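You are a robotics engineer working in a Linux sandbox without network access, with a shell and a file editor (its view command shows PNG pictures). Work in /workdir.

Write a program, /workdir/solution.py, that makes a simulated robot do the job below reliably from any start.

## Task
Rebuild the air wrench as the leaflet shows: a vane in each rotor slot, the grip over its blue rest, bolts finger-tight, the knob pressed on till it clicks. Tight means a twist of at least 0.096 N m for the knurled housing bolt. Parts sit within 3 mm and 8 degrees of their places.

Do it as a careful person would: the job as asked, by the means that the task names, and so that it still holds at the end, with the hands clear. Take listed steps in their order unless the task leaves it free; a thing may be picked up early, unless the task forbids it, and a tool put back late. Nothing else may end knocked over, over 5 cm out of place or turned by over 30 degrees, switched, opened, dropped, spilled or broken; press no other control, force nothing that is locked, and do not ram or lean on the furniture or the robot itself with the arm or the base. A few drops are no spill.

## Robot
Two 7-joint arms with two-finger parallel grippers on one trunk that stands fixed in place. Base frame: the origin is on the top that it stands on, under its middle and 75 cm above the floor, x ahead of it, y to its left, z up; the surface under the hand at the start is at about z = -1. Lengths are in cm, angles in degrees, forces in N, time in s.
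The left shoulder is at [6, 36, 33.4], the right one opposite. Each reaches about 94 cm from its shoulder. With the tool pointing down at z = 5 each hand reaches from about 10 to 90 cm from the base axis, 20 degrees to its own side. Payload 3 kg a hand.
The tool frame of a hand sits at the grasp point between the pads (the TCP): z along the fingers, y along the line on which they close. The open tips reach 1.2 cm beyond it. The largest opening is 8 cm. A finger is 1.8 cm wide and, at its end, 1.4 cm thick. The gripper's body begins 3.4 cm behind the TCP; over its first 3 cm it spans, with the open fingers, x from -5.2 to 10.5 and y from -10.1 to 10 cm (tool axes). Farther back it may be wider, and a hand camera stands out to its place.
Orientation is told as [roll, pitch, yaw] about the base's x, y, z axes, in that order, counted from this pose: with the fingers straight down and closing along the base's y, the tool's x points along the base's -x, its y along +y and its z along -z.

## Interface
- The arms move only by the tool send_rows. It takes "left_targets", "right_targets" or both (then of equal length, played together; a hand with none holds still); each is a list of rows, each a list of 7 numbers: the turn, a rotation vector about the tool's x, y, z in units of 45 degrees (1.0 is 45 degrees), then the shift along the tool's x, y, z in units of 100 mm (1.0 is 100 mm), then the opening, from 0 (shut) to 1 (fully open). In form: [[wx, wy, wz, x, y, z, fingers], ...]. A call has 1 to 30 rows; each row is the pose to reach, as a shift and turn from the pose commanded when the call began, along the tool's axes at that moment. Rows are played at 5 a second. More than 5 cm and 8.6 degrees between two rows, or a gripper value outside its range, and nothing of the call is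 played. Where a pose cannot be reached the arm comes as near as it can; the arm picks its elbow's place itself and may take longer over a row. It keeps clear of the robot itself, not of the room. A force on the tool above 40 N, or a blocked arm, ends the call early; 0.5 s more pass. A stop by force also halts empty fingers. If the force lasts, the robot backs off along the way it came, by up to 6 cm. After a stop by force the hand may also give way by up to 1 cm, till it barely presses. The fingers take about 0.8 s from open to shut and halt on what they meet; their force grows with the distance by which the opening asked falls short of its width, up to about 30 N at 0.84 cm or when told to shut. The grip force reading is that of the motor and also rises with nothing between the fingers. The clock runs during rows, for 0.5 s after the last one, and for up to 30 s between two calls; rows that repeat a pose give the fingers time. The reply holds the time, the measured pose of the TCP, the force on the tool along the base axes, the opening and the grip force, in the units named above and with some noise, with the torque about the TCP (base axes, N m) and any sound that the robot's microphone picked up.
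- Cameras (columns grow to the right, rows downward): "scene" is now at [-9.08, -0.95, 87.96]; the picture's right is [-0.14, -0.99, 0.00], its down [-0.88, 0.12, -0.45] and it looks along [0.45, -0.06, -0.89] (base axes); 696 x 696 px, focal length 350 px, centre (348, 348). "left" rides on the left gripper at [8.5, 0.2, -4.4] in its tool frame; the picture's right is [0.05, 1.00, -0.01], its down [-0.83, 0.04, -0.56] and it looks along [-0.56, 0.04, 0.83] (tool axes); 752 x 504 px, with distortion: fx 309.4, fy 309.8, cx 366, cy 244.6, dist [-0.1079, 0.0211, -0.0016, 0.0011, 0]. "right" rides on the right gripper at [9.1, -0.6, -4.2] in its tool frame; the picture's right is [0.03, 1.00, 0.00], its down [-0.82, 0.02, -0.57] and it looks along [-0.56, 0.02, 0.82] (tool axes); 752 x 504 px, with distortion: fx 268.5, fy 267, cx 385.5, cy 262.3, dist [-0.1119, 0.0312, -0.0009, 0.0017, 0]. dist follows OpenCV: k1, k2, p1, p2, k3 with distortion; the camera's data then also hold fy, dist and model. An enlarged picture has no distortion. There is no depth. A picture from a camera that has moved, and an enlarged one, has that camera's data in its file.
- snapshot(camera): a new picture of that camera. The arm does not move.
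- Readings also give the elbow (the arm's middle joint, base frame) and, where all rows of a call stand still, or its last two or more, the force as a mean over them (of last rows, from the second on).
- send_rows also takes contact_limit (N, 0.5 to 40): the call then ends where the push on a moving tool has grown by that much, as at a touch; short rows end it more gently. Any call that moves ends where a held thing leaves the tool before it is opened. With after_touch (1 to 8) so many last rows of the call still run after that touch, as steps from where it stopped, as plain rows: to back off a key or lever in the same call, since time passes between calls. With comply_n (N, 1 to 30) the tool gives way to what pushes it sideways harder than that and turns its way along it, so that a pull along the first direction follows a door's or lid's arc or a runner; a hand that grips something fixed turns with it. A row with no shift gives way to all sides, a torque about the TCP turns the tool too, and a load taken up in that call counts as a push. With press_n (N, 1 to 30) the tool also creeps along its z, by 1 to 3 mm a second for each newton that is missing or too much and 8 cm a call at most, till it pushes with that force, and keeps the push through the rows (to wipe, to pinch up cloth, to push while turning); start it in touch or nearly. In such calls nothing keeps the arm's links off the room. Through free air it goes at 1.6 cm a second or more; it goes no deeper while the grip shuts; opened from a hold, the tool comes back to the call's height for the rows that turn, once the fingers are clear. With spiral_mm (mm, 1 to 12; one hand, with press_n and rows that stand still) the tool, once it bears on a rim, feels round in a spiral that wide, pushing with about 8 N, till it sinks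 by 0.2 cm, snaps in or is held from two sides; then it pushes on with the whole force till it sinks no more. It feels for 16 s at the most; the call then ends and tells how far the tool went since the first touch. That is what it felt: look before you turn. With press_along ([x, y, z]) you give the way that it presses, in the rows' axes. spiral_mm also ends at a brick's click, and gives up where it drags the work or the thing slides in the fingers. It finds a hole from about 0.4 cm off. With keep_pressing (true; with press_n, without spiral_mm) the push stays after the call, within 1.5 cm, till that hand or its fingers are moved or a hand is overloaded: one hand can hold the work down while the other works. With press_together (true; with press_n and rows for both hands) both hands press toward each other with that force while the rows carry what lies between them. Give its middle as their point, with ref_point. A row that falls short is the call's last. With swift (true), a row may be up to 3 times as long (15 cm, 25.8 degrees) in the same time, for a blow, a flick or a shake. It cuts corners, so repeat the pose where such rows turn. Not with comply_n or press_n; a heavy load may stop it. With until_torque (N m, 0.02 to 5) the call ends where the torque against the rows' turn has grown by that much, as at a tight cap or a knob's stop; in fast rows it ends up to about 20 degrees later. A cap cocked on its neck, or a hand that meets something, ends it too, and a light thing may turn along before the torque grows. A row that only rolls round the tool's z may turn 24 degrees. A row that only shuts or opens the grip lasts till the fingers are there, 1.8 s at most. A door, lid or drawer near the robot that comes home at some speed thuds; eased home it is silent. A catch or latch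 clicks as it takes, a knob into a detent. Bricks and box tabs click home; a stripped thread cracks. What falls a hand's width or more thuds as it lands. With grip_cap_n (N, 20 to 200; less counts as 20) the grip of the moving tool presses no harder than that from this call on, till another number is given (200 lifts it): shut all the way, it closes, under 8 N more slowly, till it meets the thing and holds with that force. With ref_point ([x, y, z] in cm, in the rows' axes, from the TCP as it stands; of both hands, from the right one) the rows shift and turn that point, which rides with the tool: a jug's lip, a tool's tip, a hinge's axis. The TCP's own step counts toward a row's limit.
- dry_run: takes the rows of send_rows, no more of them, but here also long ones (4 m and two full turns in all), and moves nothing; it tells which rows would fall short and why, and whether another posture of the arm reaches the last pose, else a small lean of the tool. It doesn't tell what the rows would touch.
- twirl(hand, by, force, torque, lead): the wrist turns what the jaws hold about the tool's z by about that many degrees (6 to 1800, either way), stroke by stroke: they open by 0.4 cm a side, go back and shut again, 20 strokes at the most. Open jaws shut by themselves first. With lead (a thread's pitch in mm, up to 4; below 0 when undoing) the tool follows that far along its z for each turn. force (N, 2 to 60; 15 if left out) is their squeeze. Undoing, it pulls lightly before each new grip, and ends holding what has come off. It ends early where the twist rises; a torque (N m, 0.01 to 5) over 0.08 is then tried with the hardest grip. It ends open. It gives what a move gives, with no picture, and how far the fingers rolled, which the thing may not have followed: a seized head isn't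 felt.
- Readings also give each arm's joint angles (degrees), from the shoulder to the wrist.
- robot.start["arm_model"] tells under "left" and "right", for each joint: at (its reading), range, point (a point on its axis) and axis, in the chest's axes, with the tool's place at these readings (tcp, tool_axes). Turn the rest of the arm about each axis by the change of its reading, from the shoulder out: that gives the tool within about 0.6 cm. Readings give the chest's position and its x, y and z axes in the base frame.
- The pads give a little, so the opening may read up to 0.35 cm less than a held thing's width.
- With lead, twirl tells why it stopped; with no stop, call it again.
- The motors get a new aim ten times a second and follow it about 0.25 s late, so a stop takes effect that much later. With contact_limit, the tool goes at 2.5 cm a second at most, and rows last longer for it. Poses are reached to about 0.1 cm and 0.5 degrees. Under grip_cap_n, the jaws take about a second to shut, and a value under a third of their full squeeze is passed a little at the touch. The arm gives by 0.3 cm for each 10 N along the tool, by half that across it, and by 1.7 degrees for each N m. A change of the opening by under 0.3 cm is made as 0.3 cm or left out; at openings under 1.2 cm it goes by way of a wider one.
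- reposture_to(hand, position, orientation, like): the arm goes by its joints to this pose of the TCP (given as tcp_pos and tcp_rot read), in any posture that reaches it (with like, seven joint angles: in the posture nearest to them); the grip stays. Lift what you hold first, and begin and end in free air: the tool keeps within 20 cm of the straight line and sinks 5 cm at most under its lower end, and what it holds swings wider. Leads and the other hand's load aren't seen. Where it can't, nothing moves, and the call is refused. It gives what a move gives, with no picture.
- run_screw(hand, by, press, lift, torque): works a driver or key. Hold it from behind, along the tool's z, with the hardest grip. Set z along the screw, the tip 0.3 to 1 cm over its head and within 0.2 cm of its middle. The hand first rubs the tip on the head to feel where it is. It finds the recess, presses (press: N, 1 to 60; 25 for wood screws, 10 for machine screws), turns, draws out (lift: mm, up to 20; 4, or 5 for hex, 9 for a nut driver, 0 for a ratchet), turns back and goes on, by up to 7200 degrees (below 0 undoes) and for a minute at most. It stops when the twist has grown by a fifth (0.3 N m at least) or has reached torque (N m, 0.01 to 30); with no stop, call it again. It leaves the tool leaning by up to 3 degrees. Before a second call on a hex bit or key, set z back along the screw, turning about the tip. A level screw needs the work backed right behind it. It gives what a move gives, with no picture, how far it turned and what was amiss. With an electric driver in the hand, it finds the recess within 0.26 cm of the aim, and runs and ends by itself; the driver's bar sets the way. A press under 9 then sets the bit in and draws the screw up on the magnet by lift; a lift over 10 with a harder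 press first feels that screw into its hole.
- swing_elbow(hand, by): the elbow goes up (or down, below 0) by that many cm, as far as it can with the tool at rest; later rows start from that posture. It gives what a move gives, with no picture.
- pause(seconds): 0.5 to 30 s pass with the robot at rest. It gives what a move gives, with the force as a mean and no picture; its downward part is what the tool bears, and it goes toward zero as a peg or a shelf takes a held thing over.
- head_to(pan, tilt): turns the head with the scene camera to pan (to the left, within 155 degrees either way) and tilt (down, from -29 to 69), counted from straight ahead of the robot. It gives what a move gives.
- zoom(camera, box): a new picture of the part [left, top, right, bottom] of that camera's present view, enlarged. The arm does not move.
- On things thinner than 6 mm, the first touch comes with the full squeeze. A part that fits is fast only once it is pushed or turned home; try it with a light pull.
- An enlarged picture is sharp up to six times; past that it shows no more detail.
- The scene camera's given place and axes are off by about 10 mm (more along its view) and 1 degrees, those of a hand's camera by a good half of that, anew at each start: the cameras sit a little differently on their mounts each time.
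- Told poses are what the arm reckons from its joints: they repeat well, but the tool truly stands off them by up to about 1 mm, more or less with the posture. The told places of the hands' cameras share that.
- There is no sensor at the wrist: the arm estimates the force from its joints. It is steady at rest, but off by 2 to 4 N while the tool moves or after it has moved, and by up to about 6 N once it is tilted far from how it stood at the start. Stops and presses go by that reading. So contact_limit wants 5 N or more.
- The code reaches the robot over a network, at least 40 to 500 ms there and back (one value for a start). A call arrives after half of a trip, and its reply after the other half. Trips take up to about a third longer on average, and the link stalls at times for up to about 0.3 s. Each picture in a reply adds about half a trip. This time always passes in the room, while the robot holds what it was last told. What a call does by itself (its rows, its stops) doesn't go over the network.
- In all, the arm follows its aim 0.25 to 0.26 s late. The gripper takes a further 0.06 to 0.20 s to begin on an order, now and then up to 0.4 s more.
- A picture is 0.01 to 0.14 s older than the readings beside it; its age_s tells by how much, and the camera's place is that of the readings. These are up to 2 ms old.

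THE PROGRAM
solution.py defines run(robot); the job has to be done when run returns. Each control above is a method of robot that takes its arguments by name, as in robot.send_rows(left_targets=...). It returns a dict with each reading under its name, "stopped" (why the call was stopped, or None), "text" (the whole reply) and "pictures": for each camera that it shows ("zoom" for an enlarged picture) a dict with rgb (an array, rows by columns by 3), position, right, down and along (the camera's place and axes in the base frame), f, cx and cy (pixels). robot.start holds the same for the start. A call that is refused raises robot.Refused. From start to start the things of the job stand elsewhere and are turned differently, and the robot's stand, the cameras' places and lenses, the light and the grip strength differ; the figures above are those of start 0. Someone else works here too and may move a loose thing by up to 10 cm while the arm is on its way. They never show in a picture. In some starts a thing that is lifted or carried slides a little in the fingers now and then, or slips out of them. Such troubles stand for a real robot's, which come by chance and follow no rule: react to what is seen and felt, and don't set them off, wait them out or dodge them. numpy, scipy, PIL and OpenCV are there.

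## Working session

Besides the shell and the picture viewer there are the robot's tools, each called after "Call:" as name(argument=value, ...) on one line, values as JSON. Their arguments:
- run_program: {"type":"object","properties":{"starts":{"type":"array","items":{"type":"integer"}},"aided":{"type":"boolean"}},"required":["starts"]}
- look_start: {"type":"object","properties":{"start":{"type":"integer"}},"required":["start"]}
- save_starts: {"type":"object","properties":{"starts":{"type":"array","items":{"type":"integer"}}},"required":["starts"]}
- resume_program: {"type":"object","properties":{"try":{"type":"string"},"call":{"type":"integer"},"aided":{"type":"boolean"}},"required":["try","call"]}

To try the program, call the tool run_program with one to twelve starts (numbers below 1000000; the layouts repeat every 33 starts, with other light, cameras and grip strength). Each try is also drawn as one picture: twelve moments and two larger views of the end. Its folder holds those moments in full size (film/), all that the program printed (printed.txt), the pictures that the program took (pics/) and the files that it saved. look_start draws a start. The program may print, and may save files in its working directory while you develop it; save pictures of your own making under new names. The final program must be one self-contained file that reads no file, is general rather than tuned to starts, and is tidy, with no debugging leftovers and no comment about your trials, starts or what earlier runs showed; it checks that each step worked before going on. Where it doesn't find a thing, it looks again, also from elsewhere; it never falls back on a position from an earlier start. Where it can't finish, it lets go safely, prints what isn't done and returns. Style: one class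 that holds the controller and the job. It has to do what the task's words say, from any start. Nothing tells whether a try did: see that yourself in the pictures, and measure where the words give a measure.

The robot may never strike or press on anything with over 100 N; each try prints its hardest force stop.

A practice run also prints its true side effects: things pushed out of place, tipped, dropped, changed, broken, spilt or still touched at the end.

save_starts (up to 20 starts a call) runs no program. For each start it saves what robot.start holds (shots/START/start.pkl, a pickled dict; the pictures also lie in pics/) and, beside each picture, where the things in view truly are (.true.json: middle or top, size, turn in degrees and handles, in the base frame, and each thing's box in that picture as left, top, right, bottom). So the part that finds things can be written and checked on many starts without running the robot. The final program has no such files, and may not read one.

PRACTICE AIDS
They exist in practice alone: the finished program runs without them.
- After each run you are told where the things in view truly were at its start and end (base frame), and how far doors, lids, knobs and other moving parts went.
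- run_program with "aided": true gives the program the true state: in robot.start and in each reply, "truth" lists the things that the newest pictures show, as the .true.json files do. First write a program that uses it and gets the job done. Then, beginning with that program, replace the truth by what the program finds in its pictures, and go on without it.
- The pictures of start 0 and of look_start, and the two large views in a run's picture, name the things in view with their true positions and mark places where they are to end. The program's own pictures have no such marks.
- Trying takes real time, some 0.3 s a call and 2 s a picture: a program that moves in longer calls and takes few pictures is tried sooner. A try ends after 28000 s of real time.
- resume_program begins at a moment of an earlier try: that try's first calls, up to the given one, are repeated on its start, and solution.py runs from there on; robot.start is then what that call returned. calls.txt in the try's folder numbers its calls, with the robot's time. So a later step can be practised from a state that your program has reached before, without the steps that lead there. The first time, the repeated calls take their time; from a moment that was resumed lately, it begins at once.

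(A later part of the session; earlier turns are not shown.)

```bash
cd /workdir; sed -n 200,431p src/d_robot.py
```

```text
            hand.aim = self.measured(hand)
        hand.post = 'parked'

    # ------------------------------------------------------------ looking

    def photo(self, hand, points):
        """An enlarged picture from a hand's camera that takes in the points."""
        lens = hand.lens
        q = apply(inv(self.measured(hand) @ hand.bracket @ hand.mount.pose), points)
        rays = np.clip(q[:, :2] / np.maximum(q[:, 2:], 0.5), -1.2, 1.2)
        r2 = (rays ** 2).sum(1, keepdims=True)
        k1, k2 = lens.get('dist', (0, 0))[:2]
        uv = lens['f'] * rays * (1 + k1 * r2 + k2 * r2 ** 2) + (lens['cx'], lens['cy'])
        full = np.array(lens['rgb'].shape[1::-1])
        uv = np.clip(uv, 0, full)
        size = full * np.clip(1.1 * (np.ptp(uv, axis=0) / full).max(), 1 / 6, 0.8)
        corner = np.clip((uv.min(0) + uv.max(0) - size) / 2, 0, full - size)
        picture = self.robot.zoom(camera=hand.name, box=[int(c) for c in (*corner, *corner + size)])['pictures']['zoom']
        scale = min(1.0, 55 * q[:, 2].mean() / picture['f'])
        rgb = cv2.resize(picture['rgb'], None, fx=scale, fy=scale, interpolation=cv2.INTER_AREA)
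        centre = scale * picture['cx'] - 0.5, scale * picture['cy'] - 0.5
        return make_view(rgb, scale * picture['f'], centre, camera_pose(picture), hand.mount)

    def overview(self):
        """A sharp picture of the whole bench, from a hand held high over its middle."""
        for hand in self.hands:
            self.park(hand)
        if not self.travel(self.lookout, self.viewpoint(self.lookout, (43, 0, 0), 0, 74, 72)):
            raise LookupError('the hand did not get up over the bench')
        tiles = [self.photo(self.lookout, lattice((x - 10, x + 10), (y - 17, y + 17), 0))
                 for x in range(7, 62, 18) for y in range(-51, 52, 34)]
        self.park(self.lookout)
        return stitch(tiles, 1100)

    def viewpoint(self, hand, point, yaw, slope, distance, tilt=None):
        """The pose from which a hand's camera looks down at a point, along that yaw and slope."""
        H = pose(yaw=yaw, pitch=slope - 56 if tilt is None else tilt)
        H[:3, 3] = point - distance * pose(yaw=yaw, pitch=slope)[:3, 0] - H[:3, :3] @ hand.bracket[:3, 3]
        return H

    def go_to_first(self, hand, poses):
        """Takes an empty hand to the first of the poses that is free and in reach."""
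        relief = self.relief()
        return any(np.isfinite(strain(hand, H)) and max(hand_shortfalls(relief, H, 8)[-1], arm_shortfall(relief[0], hand, H)) < 0
                   and self.travel(hand, H, gap=8) for H in poses)

    def watch(self, hand):
        """Posts a hand beside the wrench, to show from the side what the other one does."""
        if hand.post != 'watching':
            centre = apply(self.nose.pose, (0, 0, 5))
            posts = [self.viewpoint(hand, centre, -yaw * hand.side, 19, distance, tilt=-24)
                     for yaw in (110, 100, 120, 90, 130, 80) for distance in (42, 50, 58)]
            if not self.go_to_first(hand, posts):
                self.park(hand, unwind=True)
                self.go_to_first(hand, posts)
            hand.post = 'watching'

    def calibrate(self, hand):
        """Finds how a camera truly sits on its hand, by looking at the nose from several sides."""
        nose, views, sightings = self.nose, [], []
        easy_yaw = wrist_state(hand, nose.pose)[2]
        rim = np.vstack([ring(4.5, 0), ring(4.5, -1)])
        for yaw, slope, distance in ((0, 56, 30), (-100, 56, 19), (-55, 82, 22), (0, 36, 22), (55, 82, 27), (105, 56, 19),
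                                     (70, 40, 26), (-30, 70, 19), (-70, 42, 26)):
            if len(views) == 6:
                break
            if not self.go_to_first(hand, [self.viewpoint(hand, nose.pose[:3, 3], easy_yaw + yaw + turn, slope, distance)
                                           for turn in (0, 20, -20)]):
                continue
            around = apply(nose.pose, rim * (1.25 if views else 2.2))
            view = self.photo(hand, around)
            turns = [nose.pose @ pose(yaw=a) for a in (-3, 0, 3)]
            found = search([view], [patch(view, around)], NOSE, turns, 0.15, 2, play=1.5)
            if found:
                fit([view], found[:1], [loose(found[0], 1, 2)], 0.3)
            if found and found[0].support > 0.35:
                views.append(view)
                sightings.append(found[0].pose)
                nose.pose = pose(*np.mean(sightings, 0)[:3, 3], yaw_of(sightings[0]))
        if len(views) < 4:
            raise LookupError('the nose could not be seen well enough')
        pixels = [project(view, apply(T, rim)) for view, T in zip(views, sightings)]
        rough = nose.pose

        def misses(x):
            hand.mount.pose, nose.pose = twist(x[:3], x[3:6]), rough @ pose(*x[6:])
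            return np.concatenate([project(view, apply(nose.pose, rim)) - uv for view, uv in zip(views, pixels)]).ravel()
        misses(least_squares(misses, np.zeros(10), loss='soft_l1', f_scale=2).x)
        fit(views, [nose], [loose(hand.mount, 0.5, 1), loose(nose, 0.5, (0, 0, 1)),
                            *(loose(view.told, 0.02, 0.02) for view in views)], 0.15)
        self.bench = nose.pose[2, 3] - NOSE_HEIGHT

    def open_bench(self, view, fixtures_from=-np.inf):
        """The part of a picture that shows nothing known. The fixtures and the wrench count only from that height up."""
        mask = cv2.erode((view.rgb.max(2) > 0).astype(np.uint8), np.ones((9, 9))) > 0
        v, u = 4 * np.indices(np.array(mask.shape) // 4) + 2
        x, y, _ = on_plane(view, np.c_[u.ravel(), v.ravel()], self.bench).T.reshape(3, *u.shape)
        mast = (x < 6) & (abs(y) < 5.5)
        mask &= cv2.resize(((x > -3) & (x < 75) & (abs(y) < 70) & ~mast).astype(np.uint8), mask.shape[::-1]) > 0
        for side in (-1, 1):
            mask &= ~patch(view, lattice(np.linspace(-4, 16.1, 9), side * np.linspace(25.8, 46.2, 9), (self.bench, 0)))
        if self.leaflet is not None:
            mask &= ~patch(view, np.linspace(self.leaflet[:, None], self.leaflet, 20).reshape(-1, 3))
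        for part in self.known():
            points = skin(part)
            points = points[(points[:, 2] > self.bench + fixtures_from) | any(part is p for p in self.spare)]
            if len(points):
                mask &= ~outline(view, points)
        return mask

    def get_to_know_the_bench(self):
        self.lookout = self.other(self.lookout)
        self.nose, self.wood, self.spare, self.holders = None, None, [], []
        for hand in self.hands:
            self.move(hand, raised(hand.aim, max(0, 36 - hand.aim[2, 3])))
        view = self.first_view = self.overview()
        self.leaflet = find_leaflet(view, self.bench)
        found = search([view], [self.open_bench(view)], NOSE, all_turns(NOSE, NOSE.rests, self.bench), 0.15, 9)
        if not found or found[0].score < 0.25:
            raise LookupError('the nose was not found')
        self.nose = found[0]
        for hand in self.hands:
            self.calibrate(hand)
            self.park(hand)
        self.leaflet = find_leaflet(view, self.bench)
        self.take_stock(view)
        if len(self.holders) < 2:
            raise LookupError('a wooden holder was not found')
        for holder in self.holders:
            holder.pose = pose(*holder.pose[:2, 3], self.bench, yaw_of(holder.pose))
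            self.scan_holder(holder)
        self.look_for(self.missing())

    def missing(self):
        wanted = ORDER[len(self.placed):]
        for part in self.spare:
            wanted.remove(part.kind)
        return wanted

    def take_stock(self, view):
        """Finds from above the bigger parts that are still to go in. Returns the spots of those that are doubtful."""
        known = [part for part in self.spare if part.kind not in THIN]
        self.spare = [part for part in self.spare if part.kind in THIN]
        found = find_parts([view], [self.open_bench(view)], [k for k in self.missing() if k not in THIN], self.bench)
        for part in found:
            refuted = any(part.kind is p.kind and norm(middle(part) - middle(p)) < 1.5 for p in self.refuted)
            part.score *= not refuted and overlap(part, self.known() + found) < 0.08
        self.spare += [part for part in found if part.score > 0.42]
        for part in known:
            if part.kind in self.missing() and all(norm(middle(part) - middle(other)) > 2.5 for other in self.spare):
                self.spare.append(part)
        self.holders = self.holders or find_parts([view], [self.open_bench(view)], [RACK, BLOCK], self.bench)
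        self.wood = find_wood(view, self.open_bench(view), self.bench)
        return [middle(part) for part in found if part.score <= 0.42 and part.kind in self.missing()]

    def two_views(self, rooms, points):
        """Pictures from two new sides that show most of the points. Each room is a set of corner points to take in."""
        heights = self.relief()[0]
        posts = [(hand, self.viewpoint(hand, np.mean(rooms, (0, 1)), yaw, slope, 25))
                 for hand in self.hands for yaw in range(10, 360, 20) for slope in (56, 42, 68)[:2 + (len(rooms) == 1)]]
        posts.sort(key=lambda post: strain(*post) + self.trespass(*post) + 2 * sum(alike(post[1], H) for H in self.tried_posts)
                   + 12 * hidden(heights, (post[1] @ post[0].bracket)[:3, 3], points))
        views, sights = [], []
        for least, (hand, H) in ((least, post) for least in (0.75, 0.3) for post in posts):
            if len(views) < 2 and all(abs(H[:3, 1] @ sight) > least for sight in sights) and np.isfinite(strain(hand, H)):
                self.park(self.other(hand))
                if self.go_to_first(hand, [H]):
                    views.append(stitch([self.photo(hand, room) for room in rooms], 1200 if len(rooms) > 1 else 800))
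                    sights.append(pose(yaw=yaw_of(H))[:3, 0])
                    self.tried_posts.append(H)
        return views

    def scan_holder(self, holder):
        """Finds the thin parts that stand in a holder."""
        kinds, side, top = ([VANE], 1.5, 5.5) if holder.kind is RACK else ([BOLT, PIN], 3, 10.5)
        rooms = [apply(holder.pose, lattice((x - 5, x + 5), (-side, side), (2.5, top))) for x in (-8, 0, 8)]
        views = self.two_views(rooms, apply(holder.pose, lattice(range(-10, 11), 0, 4)))
        if views:
            masks = [self.open_bench(view, 3.2) for view in views]
            self.spare += find_parts(views, masks, [k for k in self.missing() if k in kinds], self.bench, holder)

    def scan_spot(self, spot, kinds):
        """Finds missing parts around a spot, however they lie."""
        centre, heights, known = np.array([*spot[:2], self.bench]), self.relief()[1], self.known()

        def likelihood(part):
            points, core = apply(part.pose, part.kind.shape.skin[::1 + len(part.kind.shape.skin) // 1500]), middle(part)
            floating, sunk = (points[:, 2] - heights[map_cells(points)]).min() > 0.6, points[:, 2].min() < self.bench - 0.6
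            twin = any(p.kind is part.kind and norm(middle(p) - core) < 1 for p in known)
            if floating or sunk or twin or overlap(part, known) > 0.35:
                return 0
            return 0.7 ** sum(p.kind is part.kind and abs(p.pose - part.pose)[:, 2:].max() < 0.5 for p in self.refuted)

        views = self.two_views([centre + lattice((-7, 7), (-7, 7), (0, 3))], centre + lattice(range(-2, 3), range(-2, 3), 1))
        for kind in {k.name: k for k in self.missing() if k in kinds}.values() if views else ():
            found = find_stray(views, [self.open_bench(view, np.inf) for view in views], kind, self.bench, likelihood)
            self.spare += [self.not_sunk(part) for part in found if part.score > 0.32]

    def not_sunk(self, part):
        part.pose = raised(part.pose, max(self.bench - 0.05 - skin(part)[:, 2].min(), 0) * (part.kind is not HOUSING))
        return part

    def look_for(self, kinds, all_over=False):
        """Searches for missing parts: from above, where things have changed, where they were, behind the arms, then all over."""
        def lacking():
            return [kind for kind in self.missing() if kind in kinds]

        if not lacking():
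            return
        view = self.overview()
        spots = self.take_stock(view)
        last = [middle(part) for part in self.lost if part.kind in kinds][-1:]
        if last:
            changes = odd_spots(view, self.open_bench(view, 1), self.bench, self.first_view)
            spots += changes[:1] + last + changes[1:3] + list(last + ring(6, 0)[::16])
        spots += [(x, y * side) for x, y in ((21, 42), (10, 52)) for side in (-1, 1)]
        spots += odd_spots(view, self.open_bench(view), self.bench)
        if all_over:
            spots += sorted(lattice(np.arange(8, 66, 11), np.arange(-55, 56, 11), 0), key=lambda s: norm(s - [*last, (35, 0, 0)][0]))
        for number, spot in enumerate(spots):
            for holder in self.holders if number % 8 == 0 else ():
                if any(kind in THIN and (kind is VANE) == (holder.kind is RACK) for kind in lacking()):
                    self.scan_holder(holder)
            if lacking():
                self.scan_spot(spot, kinds)
        self.wood = find_wood(view, self.open_bench(view), self.bench)
        if all_over and lacking():
            raise RuntimeError(f'a {kinds[0].name} cannot be found')

    def trespass(self, hand, H):
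        """Grows as a hand goes past the wrench into the other arm's room."""
        return np.maximum((self.nose.pose[1, 3] - H[..., 1, 3]) * hand.side, 0) / 20
```

```bash
cd /workdir; sed -n 1,75p src/c_vision.py; sed -n 205,498p src/c_vision.py
```

```text
# ---------------------------------------------------------------- pictures
# A view stands at told.pose @ mount.pose: where the robot says, mended by the calibration.

def make_view(rgb, f, centre, told, mount):
    pixels = rgb[::5, ::5].reshape(-1, 3) + 6.0
    grey = np.median(pixels[np.argsort(np.ptp(pixels, axis=1) / pixels.max(1))[:len(pixels) * 2 // 3]], 0)
    return Record(rgb=rgb, tone=20 * np.sqrt(rgb.astype(np.float32) + 8), f=f, centre=np.array(centre),
                  told=Record(pose=told), mount=mount, grey=grey)


def camera_pose(picture):
    T = pose(*picture['position'])
    T[:3, :3] = Rotation.from_matrix(np.array([picture[k] for k in ('right', 'down', 'along')]).T).as_matrix()
    return T


def eye_of(view):
    return view.told.pose @ view.mount.pose


def project(view, points):
    q = apply(inv(eye_of(view)), points)
    return view.f * q[..., :2] / np.maximum(q[..., 2:], 0.1) + view.centre


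def on_plane(view, pixels, z):
    C = eye_of(view)
    rays = np.c_[(pixels - view.centre) / view.f, np.ones(len(pixels))] @ C[:3, :3].T
    return C[:3, 3] + rays * (z - C[2, 3]) / rays[:, 2:]


def sample(image, pixels, how=cv2.INTER_LINEAR):
    return cv2.remap(image, pixels.astype(np.float32), None, how)


def stitch(tiles, f):
    """Joins pictures taken from one pose. Only what none of them shows is quite black."""
    spans = np.array([(np.array([[0, 0], t.rgb.shape[1::-1]]) - t.centre) / t.f for t in tiles]) * f
    centre = -spans.min((0, 1))
    size = tuple(int(n) - 2 for n in spans.max((0, 1)) + centre)
    total = weight = 0
    for t in tiles:
        warp = np.c_[np.eye(2) * f / t.f, centre - t.centre * f / t.f]
        fade = np.outer(*(np.bartlett(n + 2)[1:-1] for n in t.rgb.shape[:2])).astype(np.float32)
        total = total + cv2.warpAffine(np.maximum(t.rgb, 1) * fade[..., None], warp, size)
        weight = weight + cv2.warpAffine(fade, warp, size)
    rgb = (total / (weight[..., None] + 1e-12)).round().astype(np.uint8)
    return make_view(rgb, f, centre, tiles[0].told.pose, tiles[0].mount)


def is_colour(rgb, grey, name):
    """Which pixels have the named colour, judged against the grey of the bench."""
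    if name == 'not_red':
        return ~is_colour(rgb, grey, 'red')
    hue, saturation, value = cv2.split(cv2.cvtColor((rgb + np.float32(6)) / np.float32(grey), cv2.COLOR_RGB2HSV))
    if name in ('dark', 'black'):
        return (value < (0.72 if name == 'dark' else 0.5)) & (saturation < 0.4)
    if name == 'steel':
        return saturation < 0.3
    usual, spread, least = dict(red=(7, 23, 0.27), orange=(22, 24, 0.42), yellow=(43, 21, 0.27), wood=(38, 30, 0.17),
                                teal=(186, 22, 0.27), blue=(214, 22, 0.27))[name]
    return (abs(wrap(hue - usual)) < spread) & (saturation > least)


def coloured(view, points, name):
    return is_colour(sample(view.rgb, project(view, points)[None]), view.grey, name).mean()


def colour_share(views, kind, T):
    return float(np.mean([coloured(view, apply(T, points), name) for view in views for name, points in kind.colours.items()] or 1))


def edge_profiles(view, P, directions, reach, by_colour):
    best = np.argmax(sum(scores))
    part.pose, part.clarity = turns[best], max(score[best] for score in scores)


def edge_rays(view, mask, z, cell):
    """The rays to the edges within a mask, and the planes through the eye in which those edges lie."""
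    C = eye_of(view)
    zoom = min(1.0, 1.3 * (C[2, 3] - z) / view.f / cell)
    tone = cv2.GaussianBlur(cv2.resize(view.tone, None, fx=zoom, fy=zoom, interpolation=cv2.INTER_AREA), (0, 0), 0.7)
    gx, gy = (cv2.Scharr(tone, cv2.CV_32F, *order).astype(np.int16) for order in ((1, 0), (0, 1)))
    mask = cv2.resize(mask.astype(np.uint8), tone.shape[1::-1], interpolation=cv2.INTER_NEAREST)
    v, u = np.nonzero(cv2.Canny(gx, gy, 90, 170, L2gradient=True) * mask)
    channel = np.hypot(gx[v, u], gy[v, u]).argmax(1)
    across = unit(np.c_[gx[v, u, channel], gy[v, u, channel]].astype(float))
    xy = ((np.c_[u, v] + 0.5) / zoom - 0.5 - view.centre) / view.f
    planes = (unit(np.c_[across, -(across * xy).sum(1)]) @ C[:3, :3].T).astype(np.float32)
    rays = np.c_[xy, np.ones(len(xy))] @ C[:3, :3].T
    return Record(eye=C[:3, 3], planes=planes, slopes=rays[:, :2] / np.minimum(rays[:, 2:], -0.2))


def vote(views, masks, kind, poses, cell, buried, play):
    """Lets the edges within the masks vote for where over the bench each of the poses may be.

    With much play in height, each picture votes by itself, and the height is where the pictures agree.
    """
    z, margin = poses[0][2, 3], norm(kind.shape.edges[:, :3], axis=1).max() + 1
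    sights = [edge_rays(view, mask, z, cell) for view, mask in zip(views, masks)]
    ground = np.vstack([s.eye[:2] + s.slopes * (z - s.eye[2]) for s in sights])
    if len(ground) < 10:
        return []
    corner, centre = ground.min(0) - margin, np.median(ground, 0)
    size = ((ground.max(0) + margin - corner) / cell).astype(int)

    def tally(sight, T):
        eye = sight.eye - (*centre, 0)
        P, directions = seen_edges(kind.shape, T, eye, every=1 + len(kind.shape.edges) // 300)
        P, directions = P[P[:, 2] > buried], directions[P[:, 2] > buried]
        slant = norm(np.cross(directions, unit(eye - P)), axis=1)
        i, j = np.nonzero(abs(sight.planes @ (directions / slant[:, None]).T.astype(np.float32)) < 0.16)
        cells = ((sight.eye[:2] + sight.slopes[i] * (P[j, 2:] - sight.eye[2]) - P[j, :2] - corner) / cell).astype(int)
        on_grid = ((cells >= 0) & (cells < size)).all(1)
        votes = np.bincount(np.ravel_multi_index(cells[on_grid].T, size), slant[j[on_grid]] / slant.sum(), size.prod())
        return cv2.GaussianBlur(votes.reshape(size).astype(np.float32), (5, 5), 0.8)

    def peaks(votes):
        for _ in range(min(3 + 250 // len(poses), 60)):
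            _, score, _, (b, a) = cv2.minMaxLoc(votes)
            yield score, corner + cell * np.array([a + 0.5, b + 0.5])
            cv2.circle(votes, (b, a), int(0.8 / cell), 0, -1)

    def votes_for(places, level, eye, votes):
        spots = eye[:2] + (places - eye)[:, :2] * (eye[2] - level) / (eye[2] - places[:, 2:])
        return votes[tuple(np.clip((spots - corner) / cell, 0, size - 1).astype(int).T)]

    found = []
    for T in poses:
        x, y, level = apply(T, (0, 0, kind.height / 2))
        T = pose(-x, -y) @ T
        tallies = [tally(sight, T) for sight in sights]
        if play < 1 or len(views) == 1:
            found += [(score, pose(*spot) @ T) for score, spot in peaks(sum(tallies))]
            continue
        for sight, votes in zip(sights, tallies):
            for _, spot in peaks(votes.copy()):
                ray = sight.eye - (*spot, level)
                places = (*spot, level) + np.outer(np.arange(-play, play, cell / 2), ray / ray[2])
                scores = np.prod([votes_for(places, level, s.eye, v) for s, v in zip(sights, tallies)], 0)
                found.append((scores.max(), pose(*places[scores.argmax()] - (0, 0, level)) @ T))
    return sorted(found, key=lambda f: -f[0])


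def make_part(kind, T):
    return Record(kind=kind, pose=T, buried=-np.inf, support=0.0, score=0.0, clarity=1.0)


def middle(part):
    return apply(part.pose, (0, 0, part.kind.height / 2))


def skin(part):
    return apply(part.pose, part.kind.shape.skin)


def overlap(part, others):
    """The share of a part's edges that would lie within other things."""
    points = apply(part.pose, part.kind.shape.edges[::3, :3]) + (0, 0, 0.25)
    return sum(p.kind.shape.has(apply(inv(p.pose), points)).mean() for p in others if p is not part and norm(middle(p) - middle(part)) < 16)


def surroundings(part):
    """Points around what shows of a part."""
    points = apply(part.pose, part.kind.shape.edges[:, :3])
    return (thinned(points[points[:, 2] > part.buried], 0.5)[:, None] + ring(1.2, 0)).reshape(-1, 3)


def settle(views, part, reach, play, hiders):
    """Fits a part that rests on the bench or on something else. With much play in height, it may also lean any way."""
    lean = 10 if play >= 1 and len(views) > 1 else 6 if part.kind is HOUSING else 3 if part.kind in THIN or lean_of(part.pose) > 3 else 0.5
    frame = pose(*middle(part))
    spread = (1, 1, max(play, 0.2 * (part.kind is HOUSING))), (lean, lean, 10)
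    fit(views, [part], [loose(part, *spread, frame)], reach, hiders)
    if part.kind is HOUSING:
        turn = max((0, 120, 240), key=lambda a: colour_share(views, HOUSING, part.pose @ pose(yaw=a)) + 0.1 * (a == 0))
        part.pose = part.pose @ pose(yaw=turn)
    if part.kind in KEYED:
        if abs(part.pose[2, 2]) > 0.7:
            find_turn(views, part)
        else:
            fit(views, [part], [loose(part, 0.05, (0.5, 0.5, 20))], 0.4, hiders)
        fit(views, [part], [loose(part, *spread, frame)], 0.15, hiders)


def all_turns(kind, rests, bench):
    poses = []
    for rest in rests:
        if 45 < lean_of(rest) < 135:
            yaws = range(0, 360, 4 if kind in THIN else 6)
        elif kind in (FRONT, REAR, CYLINDER):
            yaws = range(0, 360, 45 if kind is CYLINDER else 360)
        else:
            yaws = range(0, kind.period or 1, 12 if kind in (VANE, ROTOR) else 2 if kind in (RACK, BLOCK) else 6)
        poses += [pose(z=bench, yaw=a) @ rest for a in yaws]
    return poses


def tumbles(kind, height):
    """Poses that point every way, with their middle at that height."""
    step, poses = 9 if kind in THIN else 15, []
    spins = range(0, kind.period, 20 if kind is not VANE else 30) if kind in (VANE, ROTOR, COVER, HOUSING) else (0,)
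    for lean in range(0, 91 if kind.reversible else 181, step):
        for yaw in np.linspace(0, 360, int(360 / step * np.sin(np.radians(lean))) + 1, endpoint=False):
            poses += [pose(z=height, yaw=yaw, pitch=lean) @ pose(z=-kind.height / 2, yaw=spin) for spin in spins]
    return poses


def search(views, masks, kind, poses, cell, tries, buried=-np.inf, play=0.05, likelihood=lambda part: 1, hiders=()):
    """The likeliest places of a kind of part within the masks, the best first."""
    seeds, found = [], []
    votes = [(score * likelihood(make_part(kind, T)), T) for score, T in vote(views, masks, kind, poses, cell, buried, play)[:1500]]
    for score, T in sorted(votes, key=lambda v: -v[0]):
        if any(norm(T[:3, 3] - S[:3, 3]) < 0.6 and norm(T[:3, 2] - S[:3, 2]) < 0.3
               and (kind not in (NOSE, HOUSING, VANE) or norm(T[:3, 0] - S[:3, 0]) < 0.3) for S in seeds):
            continue
        if score and colour_share(views, kind, T) > 0.3:
            seeds.append(T)
        if len(seeds) == tries:
            break
    for T in seeds:
        part = make_part(kind, T)
        part.buried = buried
        settle(views, part, max(2 * cell, 0.25, 0.4 * (play >= 1)), play, hiders)
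        part.score = part.supports.prod() ** (1 / len(views)) * colour_share(views, kind, part.pose) * likelihood(part)
        found.append(part)
    distinct = []
    for part in sorted(found, key=lambda p: -p.score):
        if all(norm(middle(part) - middle(other)) > 1.5 for other in distinct):
            distinct.append(part)
    return distinct


def patch(view, points):
    """The part of a picture that the hull of the points covers."""
    mask = np.zeros(view.rgb.shape[:2], np.uint8)
    ahead = points[apply(inv(eye_of(view)), points)[:, 2] > 3]
    if len(ahead):
        cv2.fillConvexPoly(mask, cv2.convexHull(np.clip(project(view, ahead), -3e4, 3e4).astype(np.int32)), 1)
    return mask > 0


def outline(view, points, margin=0.25):
    """The part of a picture that a close swarm of points covers."""
    mask = np.zeros(view.rgb.shape[:2], np.uint8)
    u, v = np.clip(project(view, points), 0, np.array(mask.shape[::-1]) - 1).T
    mask[v.astype(int), u.astype(int)] = 1
    return grow(mask, margin * view.f / norm(eye_of(view)[:3, 3] - points.mean(0))) > 0


def grow(image, radius):
    size = 2 * int(round(radius)) + 1
    return cv2.dilate(image, cv2.getStructuringElement(cv2.MORPH_ELLIPSE, (size, size)))


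def zones_of(kind, views, masks, bench):
    """The masks, cut down to the colour that a kind of part has."""
    for name in {'red', 'orange', 'wood'} & set(kind.colours):
        masks = [mask & (grow(is_colour(view.rgb, view.grey, name).astype(np.uint8), 0.4 * view.f / (eye_of(view)[2, 3] - bench)) > 0)
                 for view, mask in zip(views, masks)]
    return masks


def find_parts(views, masks, wanted, bench, holder=None):
    """Finds the wanted kinds on the bench or in a holder, the plainest first, so that their edges cannot mislead later on."""
    found = []
    cell = max(0.08, 2 * (eye_of(views[0])[2, 3] - bench) / views[0].f)
    for kind in (BLOCK, RACK, HOUSING, COVER, CYLINDER, FRONT, REAR, BEARING, KNOB, ROTOR, VANE, BOLT, PIN):
        count = sum(k is kind for k in wanted)
        for rests in (kind.rests[:1], [] if holder else kind.rests[1:]):
            if not count or not rests:
                continue
            poses, buried = all_turns(kind, rests, bench), bench + holder.kind.height + 0.1 if holder else -np.inf
            if kind is VANE and holder:
                poses = [raised(T, 0.55) for T in poses if abs(wrap(yaw_of(T) - yaw_of(holder.pose), 180)) > 75]
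            for part in search(views, zones_of(kind, views, masks, bench), kind, poses, cell, 8 + 3 * count, buried)[:count]:
                if part.score > (0.24 if len(views) > 1 else 0.29):
                    found.append(part)
                    masks = [mask & ~outline(view, skin(part)) for view, mask in zip(views, masks)]
                    count -= 1
    return found


def end_contrast(views, part):
    """How plainly a thin part stops at both its ends, as a mere edge of something bigger would not."""
    steps, contrasts = np.array([0.35, 0.5, 0.65]), []
    for end in (0, part.kind.height):
        sides = np.array([apply(part.pose, lattice((-0.1, 0.1), (-0.1, 0.1), end + way * steps)) for way in (-1, 1)])
        tones = np.array([sample(view.tone, project(view, sides)) for view in views])
        in_picture = tones.max(3).min((1, 2)) > 57
        contrasts.append((norm(tones[:, 0] - tones[:, 1], axis=2).mean(1) * in_picture).mean())
    return min(contrasts)


def flank_contrast(views, vane):
    """How much redder a vane is than what lies on either side of it, as a mere strip of wood would not be."""
    spine, gains = apply(vane.pose, lattice(0, 0, np.linspace(0.4, 3.9, 12))), []
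    for view in views:
        aside = 0.8 * unit(np.cross(vane.pose[:3, 2], eye_of(view)[:3, 3] - middle(vane)))
        rgb = (sample(view.rgb, project(view, np.array([spine - aside, spine, spine + aside]))) + 6.0) / view.grey
        left, own, right = np.median(rgb[..., 0] / rgb.sum(2), 1)
        gains.append(own - max(left, right))
    return np.mean(gains)


def plainness(views, part):
    ends = end_contrast(views, part) / 40 if part.kind in THIN else 1
    return np.clip(min(ends, flank_contrast(views, part) / 0.08 if part.kind is VANE else 1), 0, 1)


def find_stray(views, masks, kind, bench, likelihood):
    """Finds a part that may lie on the bench, lean on something or lie on top of it."""
    zones, found = zones_of(kind, views, masks, bench), []
    on_top = [T for level in np.arange(1.2, 16, 1.8) for T in all_turns(kind, kind.rests, bench + level)]
    anyhow = [(poses, 1.3) for poses in (tumbles(kind, bench + 1.3), on_top, tumbles(kind, bench + 3.7))] * (len(views) > 1)
    for poses, play in [(all_turns(kind, [rest], bench), 0.05) for rest in kind.rests] + anyhow:
        found += search(views, zones, kind, poses, 0.12, 14, play=play, likelihood=lambda part: likelihood(part) * plainness(views, part))
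        if any(part.score > 0.55 for part in found):
            break
    return sorted(found, key=lambda part: -part.score)[:1]


def odd_spots(view, mask, bench, before=None):
    """Places on the bench where the mask holds the most sharp edges, or the most that an earlier picture lacks."""
    now, then = (norm(cv2.GaussianBlur(v.tone, (0, 0), 1) - cv2.GaussianBlur(v.tone, (0, 0), 3), axis=2) for v in (view, before or view))
    if before:
        corners = [project(v, lattice((0, 70), (-50, 50), bench + 2)).astype(np.float32) for v in (before, view)]
        now -= grow(cv2.warpPerspective(then, cv2.getPerspectiveTransform(*corners), now.shape[::-1]), 3)
    busy, pixels = cv2.GaussianBlur(np.clip(now - 8, 0, 10) * mask, (0, 0), 20), []
    for _ in range(4):
        pixels.append(cv2.minMaxLoc(busy)[3])
        cv2.circle(busy, pixels[-1], 100, 0, -1)
    return list(on_plane(view, np.array(pixels), bench))


def find_leaflet(view, bench):
    """The corners of the standing leaflet, from the long bright edge on which it stands."""
    x, y = np.meshgrid(np.arange(-16, 14, 0.2), np.arange(-55, 55, 0.25), indexing='ij')
    light = cv2.GaussianBlur(view.tone.mean(2), (0, 0), 1.5)
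    best = 0, None
    for yaw in np.arange(-30, 30, 0.4):
        T = pose(54, 0, bench, yaw)
        flat = sample(light, project(view, apply(T, np.stack([x, y, 0 * x], -1))))
        rise = np.minimum(flat[3:-1], flat[4:]) - flat[:-4]
        rise = np.where(rise > 14, np.minimum(rise, 60), -250)
        total = np.cumsum(rise, 1)
        run = total - np.minimum.accumulate(total, 1)
        row, end = np.unravel_index(run.argmax(), run.shape)
        start = total[row, :end + 1].argmin()
        if 30 < y[0, end] - y[0, start] < 55 and run[row, end] > best[0]:
            width = y[0, end] - y[0, start]
            best = run[row, end], apply(T, [(x[row, 0] + back * width, side, up * width)
                                            for back, up in ((-0.008, 0), (0.23, 0.65), (0.475, 0))
                                            for side in (y[0, start] - 0.5, y[0, end] + 0.5)])
    return best[1]


def find_wood(view, mask, bench):
    """Points that cover the wooden things: as high over each spot as their outline allows."""
    wood = cv2.morphologyEx((is_colour(cv2.blur(view.rgb, (3, 3)), view.grey, 'wood') & mask).astype(np.uint8),
                            cv2.MORPH_OPEN, np.ones((3, 3)))
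    wood = cv2.morphologyEx(wood, cv2.MORPH_CLOSE, np.ones((21, 21)))
    wood = cv2.morphologyEx(wood, cv2.MORPH_OPEN, np.ones((17, 17)))
    grid = np.stack(np.meshgrid(np.arange(0, 70, 0.15), np.arange(-60, 60, 0.15), bench), -1)[:, :, 0]
    levels = np.linspace(0.7, 3.1, 5)
    filled = np.cumprod([sample(wood, project(view, grid + (0, 0, z))) for z in levels], 0).sum(0).astype(int)
    return grid[filled > 0] + np.outer(levels[np.minimum(filled[filled > 0], 4)], (0, 0, 1))
```

```bash
cd /workdir; sed -n 1,100p src/b_parts.py; cat dev/t52.py dev/t53.py dev/t54.py dev/lib.py
```

```text
# ---------------------------------------------------------------- the parts

def chamfered(radius, low, high, chamfer, at=(0, 0)):
    ends = radius - chamfer
    return lathe((ends, low), (radius, low + abs(chamfer)), (radius, high - abs(chamfer)), (ends, high), at=at)


def drum(radius, low, high, at=(0, 0)):
    return lathe((radius, low), (radius, high), at=at)


def ring(radius, z):
    return circle(radius, z)[::2, :3]


def lying(radius, length):
    return pose(-length / 2, 0, radius, pitch=90)


def kind(name, shape, colours, period=0, rests=(), brinks=(), roughness=0.0, reversible=False):
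    """period: the turn after which the part looks the same again, 0 if it is round.

    rests: how it may lie when it is not upright. brinks: poses on edge from which it falls upright.
    """
    return Record(name=name, shape=shape, colours=colours, period=period, rests=[np.eye(4), *rests], brinks=brinks,
                  roughness=roughness, reversible=reversible, height=shape.skin[:, 2].max())


def wooden(name, x, y, z, *foot):
    """A bar on the bench. Its ends are drawn more densely, since they alone fix it lengthwise."""
    ends = [line((end, -y, z + 0.01), (end, y, z + 0.01), spacing=y / 25) for end in (-x, x)]
    shape = solid([box(-x, x, -y, y, 0, z), *foot], paint=ends)
    return kind(name, shape, dict(wood=shape.edges[:, :3] * (0.98, 0.9, 1)), period=180)


PIN_AT = (2.42, 0)
BOLTS_AT = [polar(3.555, a) for a in (0, 120, 240)]
LOBES = [polar(4.25 if abs(a) < 5 else 3.41, a + third)
         for third in (0, 120, 240) for a in (-4.4, 4.4, 22.2, 41, 60, 79, 97.8)]
SLOTTED = [apply(pose(yaw=a), (x, y, 0))[:2] for a in range(0, 360, 60)
           for x, y in [(1.984, -0.25), (0.862, -0.25), (0.862, 0.25), (1.984, 0.25), polar(2, 22), polar(2, 38)]]
BLADE = [(0.4, 0), (0.5, 0.1), (0.5, 4.2), (0.4, 4.3), (-0.4, 4.3), (-0.5, 4.2), (-0.5, 0.1), (-0.4, 0)]
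GRIP_CORE = lattice(np.arange(-12.5, -7), (-1, 0, 1), 3.8)
NOSE_HEIGHT = 6.07

NOSE = kind('nose', solid(
    [prism(LOBES, -1.1, 0)],
    [drum(2.85, -0.3, 0), drum(1.42, -1.1, -0.3), drum(0.7, -4, -1.1), drum(0.207, -1.1, -0.3, PIN_AT),
     *(drum(0.29, -1.1, 0, at) for at in BOLTS_AT)],
    rough=[drum(3.1, -2.4, -1.1), box(-13.6, 6.1, -5.1, 5.1, -6.07, -5.28), box(-2.3, 2.3, -4.3, 4.3, -5.3, -2.2),
           box(-11.8, -9.2, -1.6, 1.6, -5.3, 2), *(drum(0.6, -5.3, -4.8, (x, y)) for x in (-12.5, 5) for y in (-4, 4))]),
    dict(steel=ring(2.2, -0.3), blue=[(x, y, -5.3) for x in (-9.5, -8, -6.5) for y in (-3.5, 0, 3.5)]), period=360)
NOSE.rests = [pose(z=NOSE_HEIGHT)]
RACK = wooden('rack', 10.5, 1, 2.32, box(-11.26, 11.26, -1.75, 1.75, 0, 0.6))
BLOCK = wooden('block', 11.3, 2.5, 3)

PIN = kind('pin', solid([chamfered(0.2, 0, 6.6, 0.1)]), {}, rests=[lying(0.2, 6.6)], reversible=True)
BEARING = kind('bearing', solid([chamfered(1.4, 0, 0.8, 0.083)], [chamfered(0.6, 0, 0.8, -0.083)],
                                paint=[circle(0.87, 0.81), circle(1.136, 0.81)]),
               dict(red=ring(1, 0.8), not_red=ring(0.3, 0.8)), reversible=True)
FRONT = kind('front plate', solid([drum(2.8, 0, 0.8)], [drum(0.636, 0, 0.8), drum(0.22, 0, 0.8, PIN_AT)]),
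             dict(yellow=ring(1.8, 0.8)), period=360, reversible=True)
ROTOR = kind('rotor', solid([prism(SLOTTED, 2.15, 6.45, spacing=0.25), chamfered(0.585, 0, 8.05, 0.18)]),
             dict(steel=ring(1.5, 6.45)), period=60, rests=[lying(2, 8.05) @ pose(yaw=a) for a in (0, 30)])
CYLINDER = kind('cylinder', solid([drum(2.8, 0, 4.4)], [drum(2.27, 0, 4.4, (-0.22, 0)), drum(0.224, 0, 4.4, PIN_AT)]),
                dict(dark=ring(1.5, 4.4)), period=360, rests=[lying(2.8, 4.4)], reversible=True)
VANE = kind('vane', solid([prism(BLADE, -0.125, 0.125, pose(roll=90), spacing=0.16)]),
            dict(orange=[(x, 0, z) for x in (-0.25, 0, 0.25) for z in (3.6, 4, 4.25)]), period=180,
            rests=[pose(0, 2.15, 0.125, roll=90)], reversible=True)
REAR = kind('rear plate', solid(
    [drum(2.8, 0, 0.8), drum(1.85, 0.8, 1.6)],
    [lathe((1.42, 0.8), (1.42, 1.5), (1.52, 1.6)), drum(0.636, 0, 0.8), drum(0.221, 0, 0.8, PIN_AT)]),
    dict(steel=ring(2.3, 0.8)), period=360, rests=[pose(z=1.6, roll=180)], brinks=[pose(z=2.73, pitch=77)])
HOUSING = kind('housing', solid(
    [prism(LOBES, 0, 6.6)], [drum(2.83, 0, 6.6), *(drum(0.275, 0, 6.6, at) for at in BOLTS_AT)],
    rough=[box(-6.3, -3.3, -1.5, 1.5, 1, 5.8), box(-14, -6.3, -1.6, 1.6, 1.9, 5.4), box(-16.6, -14, -0.7, 0.7, 2.9, 4.3)]),
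    dict(teal=[*ring(3.1, 6.6)[::5], *lattice((-4.4, -5, -5.6), (-0.8, 0, 0.8), 5)], dark=GRIP_CORE, black=GRIP_CORE), period=360)
HOUSING.rests = [pose(z=0.3, pitch=-5), *(pose(z=4.05, pitch=-10, roll=roll) for roll in (90, -90))]
COVER = kind('cover', solid(
    [prism(LOBES, 0, 0.6), lathe((1.3, 0.6), (1.3, 1.5), (1.2, 1.6)), lathe((0.4, 1.6), (0.4, 2.45), (0.285, 2.6))],
    [drum(0.289, 0, 0.6, at) for at in BOLTS_AT]), dict(dark=ring(2.6, 0.6)), period=120, brinks=[pose(z=3.2, pitch=-70)])
BOLT = kind('bolt', solid([chamfered(0.24, 0, 8.1, 0.1), lathe((0.67, 8), (0.67, 9.69), (0.56, 9.8))]), {},
            rests=[pose(-4.9, 0, 0.24, pitch=87)], roughness=0.15)
KNOB = kind('knob', solid([lathe((1.173, 0), (1.173, 1.43), (1.03, 1.6))], [drum(0.42, 0, 1)]),
            dict(red=[*ring(0.7, 1.6), *ring(0.2, 1.6)]), rests=[lying(1.2, 1.6), pose(z=1.6, roll=180)], roughness=0.2)
THIN = PIN, BOLT, VANE
KEYED = FRONT, REAR, CYLINDER, ROTOR


# ---------------------------------------------------------------- the hands and their grips
# A hand's frame has z up the wrist, the fingers closing along y and the camera on the side of -x.

TOOL_AXES = np.array([-1, 1, -1])
FINGER = kind('finger', solid(rough=[prism([(0, -1.2), (1.45, -1.2), (1.6, 0.6), (2.7, 2.6), (2.7, 3.4), (0, 3.4)],
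                                           -0.92, 0.92, pose(yaw=90, roll=90))]), {})
PALM = kind('palm', solid(rough=[box(-1.9, 1.9, -10.2, 10.2, 3.4, 10.7)]), {})


from lib import *
def ov(s,k=0):
    R=(glob.glob(f'/workdir/runs/052_start{s}') or glob.glob(f'/workdir/runs/051_start{s}'))[0]
    return found(sorted(glob.glob(R+'/f*.pkl'))[k])
if __name__=='__main__':
    rows=[]
    for group in ([(11,'cover'),(3,'cover'),(17,'cover'),(22,'cover'),(59,'cover'),(0,'cover')],[(22,'rotor'),(23,'rotor'),(7,'rotor'),(15,'rotor'),(59,'rotor'),(17,'rotor')],[(2,'knob'),(18,'knob'),(23,'knob'),(7,'knob'),(17,'knob'),(17,'nose')]):
        ims=[]
        for s,name in group:
            vs,ms,*_=ov(s); v=vs[0]
            c=[t['centre'] for t in truth(s) if t['name'].endswith(name)] or [(35,-2,5)]
            im=v.rgb[...,::-1].copy(); cs,_=cv2.findContours(ms[0].astype('u1'),cv2.RETR_LIST,cv2.CHAIN_APPROX_NONE); cv2.drawContours(im,cs,-1,(0,255,0),1)
            r=90 if name=='knob' else 200
            ims.append(cv2.resize(cv2.getRectSubPix(im,(r,r),tuple(project(v,np.array(c[0])))),(280,280),interpolation=cv2.INTER_CUBIC))
        rows.append(np.hstack(ims))
    cv2.imwrite('/workdir/pics/t.png',np.vstack(rows))
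from lib import *
from t52 import ov
def setup(s):
    R=(glob.glob(f'/workdir/runs/052_start{s}') or glob.glob(f'/workdir/runs/051_start{s}'))[0]
    m=mech(R+'/s00*.pkl'); v=ov(s)[0][0]; v.rgb=np.maximum(v.rgb,(s in (9,20))*1).astype('u1'); return m,v
NAMES=dict(bearing='bearing',rotor='rotor',cylinder='cylinder',housing='wrench housing',cover='cover',knob='knob')
if __name__=='__main__':
  for s in map(int,sys.argv[1:]):
    m,v=setup(s); m.spare=[]; m.holders=[]; mask=m.open_bench(v); tr=truth({22:55,23:56}.get(s,s))
    out=[]
    F=find_parts([v],[mask],[k for k in ORDER if k not in THIN],m.bench)
    for p in F: mask=mask&~outline(v,skin(p))
    for t in tr:
        if t['name'].endswith(('rotor','cover')): mask&=~patch(v,t['centre']+lattice((-4,4),(-4,4),(-1,3)))
    for kind in (HOUSING,COVER,CYLINDER,FRONT,REAR,BEARING,KNOB,ROTOR):
        f=search([v],zones_of(kind,[v],[mask],m.bench),kind,all_turns(kind,kind.rests[:2] if kind is not HOUSING else kind.rests[:1],m.bench),0.125,11)
        out.append(f"{kind.name[:3]} {'/'.join('%.2f'%p.score for p in F if p.kind is kind) or '--'}<{f[0].score if f else 0:.2f}")
    print(s,'  '.join(out),flush=True)
from t53 import *
for s,kind,c in ((22,ROTOR,(33.8,18.9,4.7)),(23,ROTOR,(37,20.1,4.2)),(11,COVER,(25.6,42.6,.8))):
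    m,v=setup(s); m.spare=[]; m.holders=[]; mask=m.open_bench(v)&patch(v,np.array(c)+lattice((-5,5),(-5,5),(-3,4)))
    for dz in (0,0.95)[:1+(kind is ROTOR)]:
        col=kind.colours; kind.colours={}
        f=search([v],[mask],kind,all_turns(kind,kind.rests[:1],m.bench+dz),0.125,11); kind.colours=col
        p=f[0]; px=(sample(v.rgb,project(v,apply(p.pose,list(col.values())[0]))[None])+np.float32(6))/np.float32(v.grey)
        print(s,fm(p.pose),round(p.score,2),colour_share([v],kind,p.pose),np.percentile(cv2.cvtColor(px,cv2.COLOR_RGB2HSV)[0],(10,50,90),axis=0).round(2).T.tolist())
z=zooms('052_start17')[:16]; v=stitch([pic(f) for f in z],1100)
m,_=setup(17); nose=m.nose; m.nose=None; mask=m.open_bench(v)
for play in (0.05,0.9):
    f=search([v],[mask],NOSE,all_turns(NOSE,NOSE.rests,-0.5),0.15,9,play=play); print([(fm(p.pose),round(p.score,2)) for p in f[:3]],fm(nose.pose))
print(NOSE.colours.keys(),[coloured(v,apply(nose.pose,P),n) for n,P in NOSE.colours.items()])
ims=[cv2.getRectSubPix(v.rgb[...,::-1].copy(),(400,400),tuple(project(v,nose.pose[:3,3])))]
for s,c in ((22,(33.8,18.9,4.7)),(23,(37,20.1,4.2))):
    m,v=setup(s); ims.append(cv2.getRectSubPix(v.rgb[...,::-1].copy(),(400,400),tuple(project(v,np.array(c)))))
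cv2.imwrite('/workdir/pics/t.png',np.hstack(ims))
import glob,pickle,json,time,sys
_src=''.join(open(f).read() for f in sorted(glob.glob('/workdir/src/[a-y]_*.py'))); open('/tmp/all.py','w').write(_src); exec(compile(_src,'/tmp/all.py','exec'))
from tile import tile
def load(name,mount=None):
    d=pickle.load(open(name+'.pkl','rb')); p=d['pic']; rgb=cv2.imread(name+'.png')[...,::-1].copy()
    return make_view(rgb,p['f'],(p['cx']-.5,p['cy']-.5),camera_pose(p),mount or Record(pose=np.eye(4)))
def truth(i):
    out=[]
    for f in sorted(glob.glob(f'/workdir/shots/{i}/pics/*.true.json')):
        d=json.load(open(f))
        for t in (d if isinstance(d,list) else d.get('things',d)):
            if not any(t['centre']==o['centre'] for o in out): out.append(t)
    return out
def survey(i):
    v=stitch([load(f'/workdir/runs/007_start{i}/t{j}{k}') for j in range(2) for k in range(4)])
    h,w=v.rgb.shape[:2]; v.grey=np.median(v.rgb[h//4:h*3//4,w//4:w*3//4].reshape(-1,3),0); return v
def draw(view,parts,hiders=(),im=None,col=(0,255,0),label=False):
    if im is None: im=(255*(view.rgb[...,::-1]/255.)**.75).astype('u1').copy()
    for part in parts:
        P,_=seen_edges(part.kind.shape,part.pose,eye_of(view)[:3,3],[h for h in hiders if h is not part]); P=P[P[:,2]>part.buried]
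        for p in project(view,P):
            if abs(p).max()<1e4: cv2.circle(im,tuple(int(c) for c in np.round(p*16)),12,col,-1,cv2.LINE_AA,4)
        if label: cv2.putText(im,f'{part.kind.name[:3]}{part.score:.2f}',tuple(int(c) for c in project(view,part.pose[:3,3])),0,.5,(0,255,255),1,cv2.LINE_AA)
    return im
def zooms(run): return sorted(glob.glob(f'/workdir/runs/{run}/pics/*_zoom.png'),key=lambda f:int(f.split('/')[-1].split('_')[0]))
def pic(f,mount=None):
    p=json.load(open(f[:-4]+'.json')); rgb=cv2.imread(f)[...,::-1].copy()
    return make_view(rgb,p['f'],(p['cx']-.5,p['cy']-.5),camera_pose(p),mount or Record(pose=np.eye(4)))
def unv(d): return make_view(cv2.imdecode(d['png'],1),d['f'],d['centre'],d['told'],Record(pose=d['mount']))
KINDS={k.name:k for k in (*ORDER,NOSE,FINGER,PALM,RACK,BLOCK)}
def fm(T, n=2): return '(' + ','.join(f'{x:.{n}f}' for x in T[:3, 3]) + f'|y{yaw_of(T):.1f} l{lean_of(T):.1f})'
def fd(T): return '(' + ','.join(f'{x:.2f}' for x in T[:3, 3]) + '|' + ','.join(f'{x:.1f}' for x in turn_of(T)) + ')'
def unp(p): return Record(kind=KINDS[p['kind']],pose=p['pose'],buried=p['buried'],**p['rest'])
def work(f,raw=False):
    d=pickle.load(open(f,'rb')); vs=[unv(v) for v in d['views']]; hs=[unp(p) for p in d['hiders']]
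    if raw:
        for v,w in zip(vs,d['views']): v.told.pose=w['raw']
    return vs,hs,d['H']
def found(f):
    vs,ms,wanted,bench,fallen=pickle.load(open(f,'rb')); vs=[unv(v) for v in vs]
    return vs,[np.unpackbits(m)[:v.rgb[...,0].size].reshape(v.rgb.shape[:2])>0 for m,v in zip(ms,vs)],[KINDS[k] for k in wanted],bench,fallen

def shrink(v,P,n=55):
    k=min(1,n*apply(inv(eye_of(v)),P)[2]/v.f); w=make_view(cv2.resize(v.rgb,None,fx=k,fy=k,interpolation=cv2.INTER_AREA),v.f*k,(v.centre+.5)*k-.5,v.told.pose,v.mount); return w
def mech(f):
    d=f if isinstance(f,dict) else pickle.load(open(sorted(glob.glob(f))[0],'rb')); m=Mechanic.__new__(Mechanic)
    m.bench, m.leaflet, m.wood, m.nose = d['bench'], d['leaflet'], d['wood'].astype(float), unp(d['nose'])
    m.spare, m.placed = [unp(p) for p in d['spare']], [unp(p) for p in d['placed']]
    m.holders=[unp(p) for p in d.get('furniture',[])]; m.refuted=[]; m.tried_starts=[]; m.tried_drags=[]; m.tried_posts=[]; m.tried_ways=[]; m.lost=[unp(p) for p in d.get('lost',[])]
    if not m.holders:
        m.holders = [make_part(k, m.nose.pose @ pose(x, y, -NOSE_HEIGHT)) for k, x, y in ((RACK, -7, -11.95), (BLOCK, 22, -11))]
        x, y, _ = apply(inv(m.nose.pose), m.wood).T; m.wood = m.wood[(y > -7) | (y < -16)]
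    cams = [Record(**c) for c in d['cams']]; m.hands = cams[:2]; return m
def opts(m,part,goal,n=4,relief=None):
    t=time.time(); o=m.options(part,goal,relief or m.relief([part])); print(part.kind.name,len(o),'options %.1fs'%(time.time()-t))
    for w in o[:n]: print('  ',w.hand.name, f'cost {w.cost:.1f} w{w.grip.width} pick', fm(w.pick, 1), 'put', fm(w.put, 1), f'lift {w.lift:.2f}')
    return o
def mapim(m,part=None,H=None,gap=4):
    r=m.relief([part])[0]; im=cv2.applyColorMap(np.clip((r-m.bench)*16,0,255).astype('u1'),cv2.COLORMAP_JET)
    if part is not None: im[map_cells(apply(part.pose,part.kind.shape.edges[:,:3]))]=255
    if H is not None: im[map_cells(apply(H,np.vstack([PALM_POINTS[PALM_POINTS[:,2]<11],finger_points(gap)])))]=(255,0,255)
    return im[::-1,::-1][90:600,180:1020]

def stray(m,vs,kind):
    """runs scan_spot on stored views; returns the best candidate whatever its score"""
    g=globals(); old=g['find_stray']; out=[]
    def fs(*a): r=old(*a); out.extend(r); return []
    g['find_stray']=fs; m.two_views=lambda *a:vs; m.missing=lambda:[kind]
    try: m.scan_spot((0,0),[kind])
    finally: g['find_stray']=old
    return out
```

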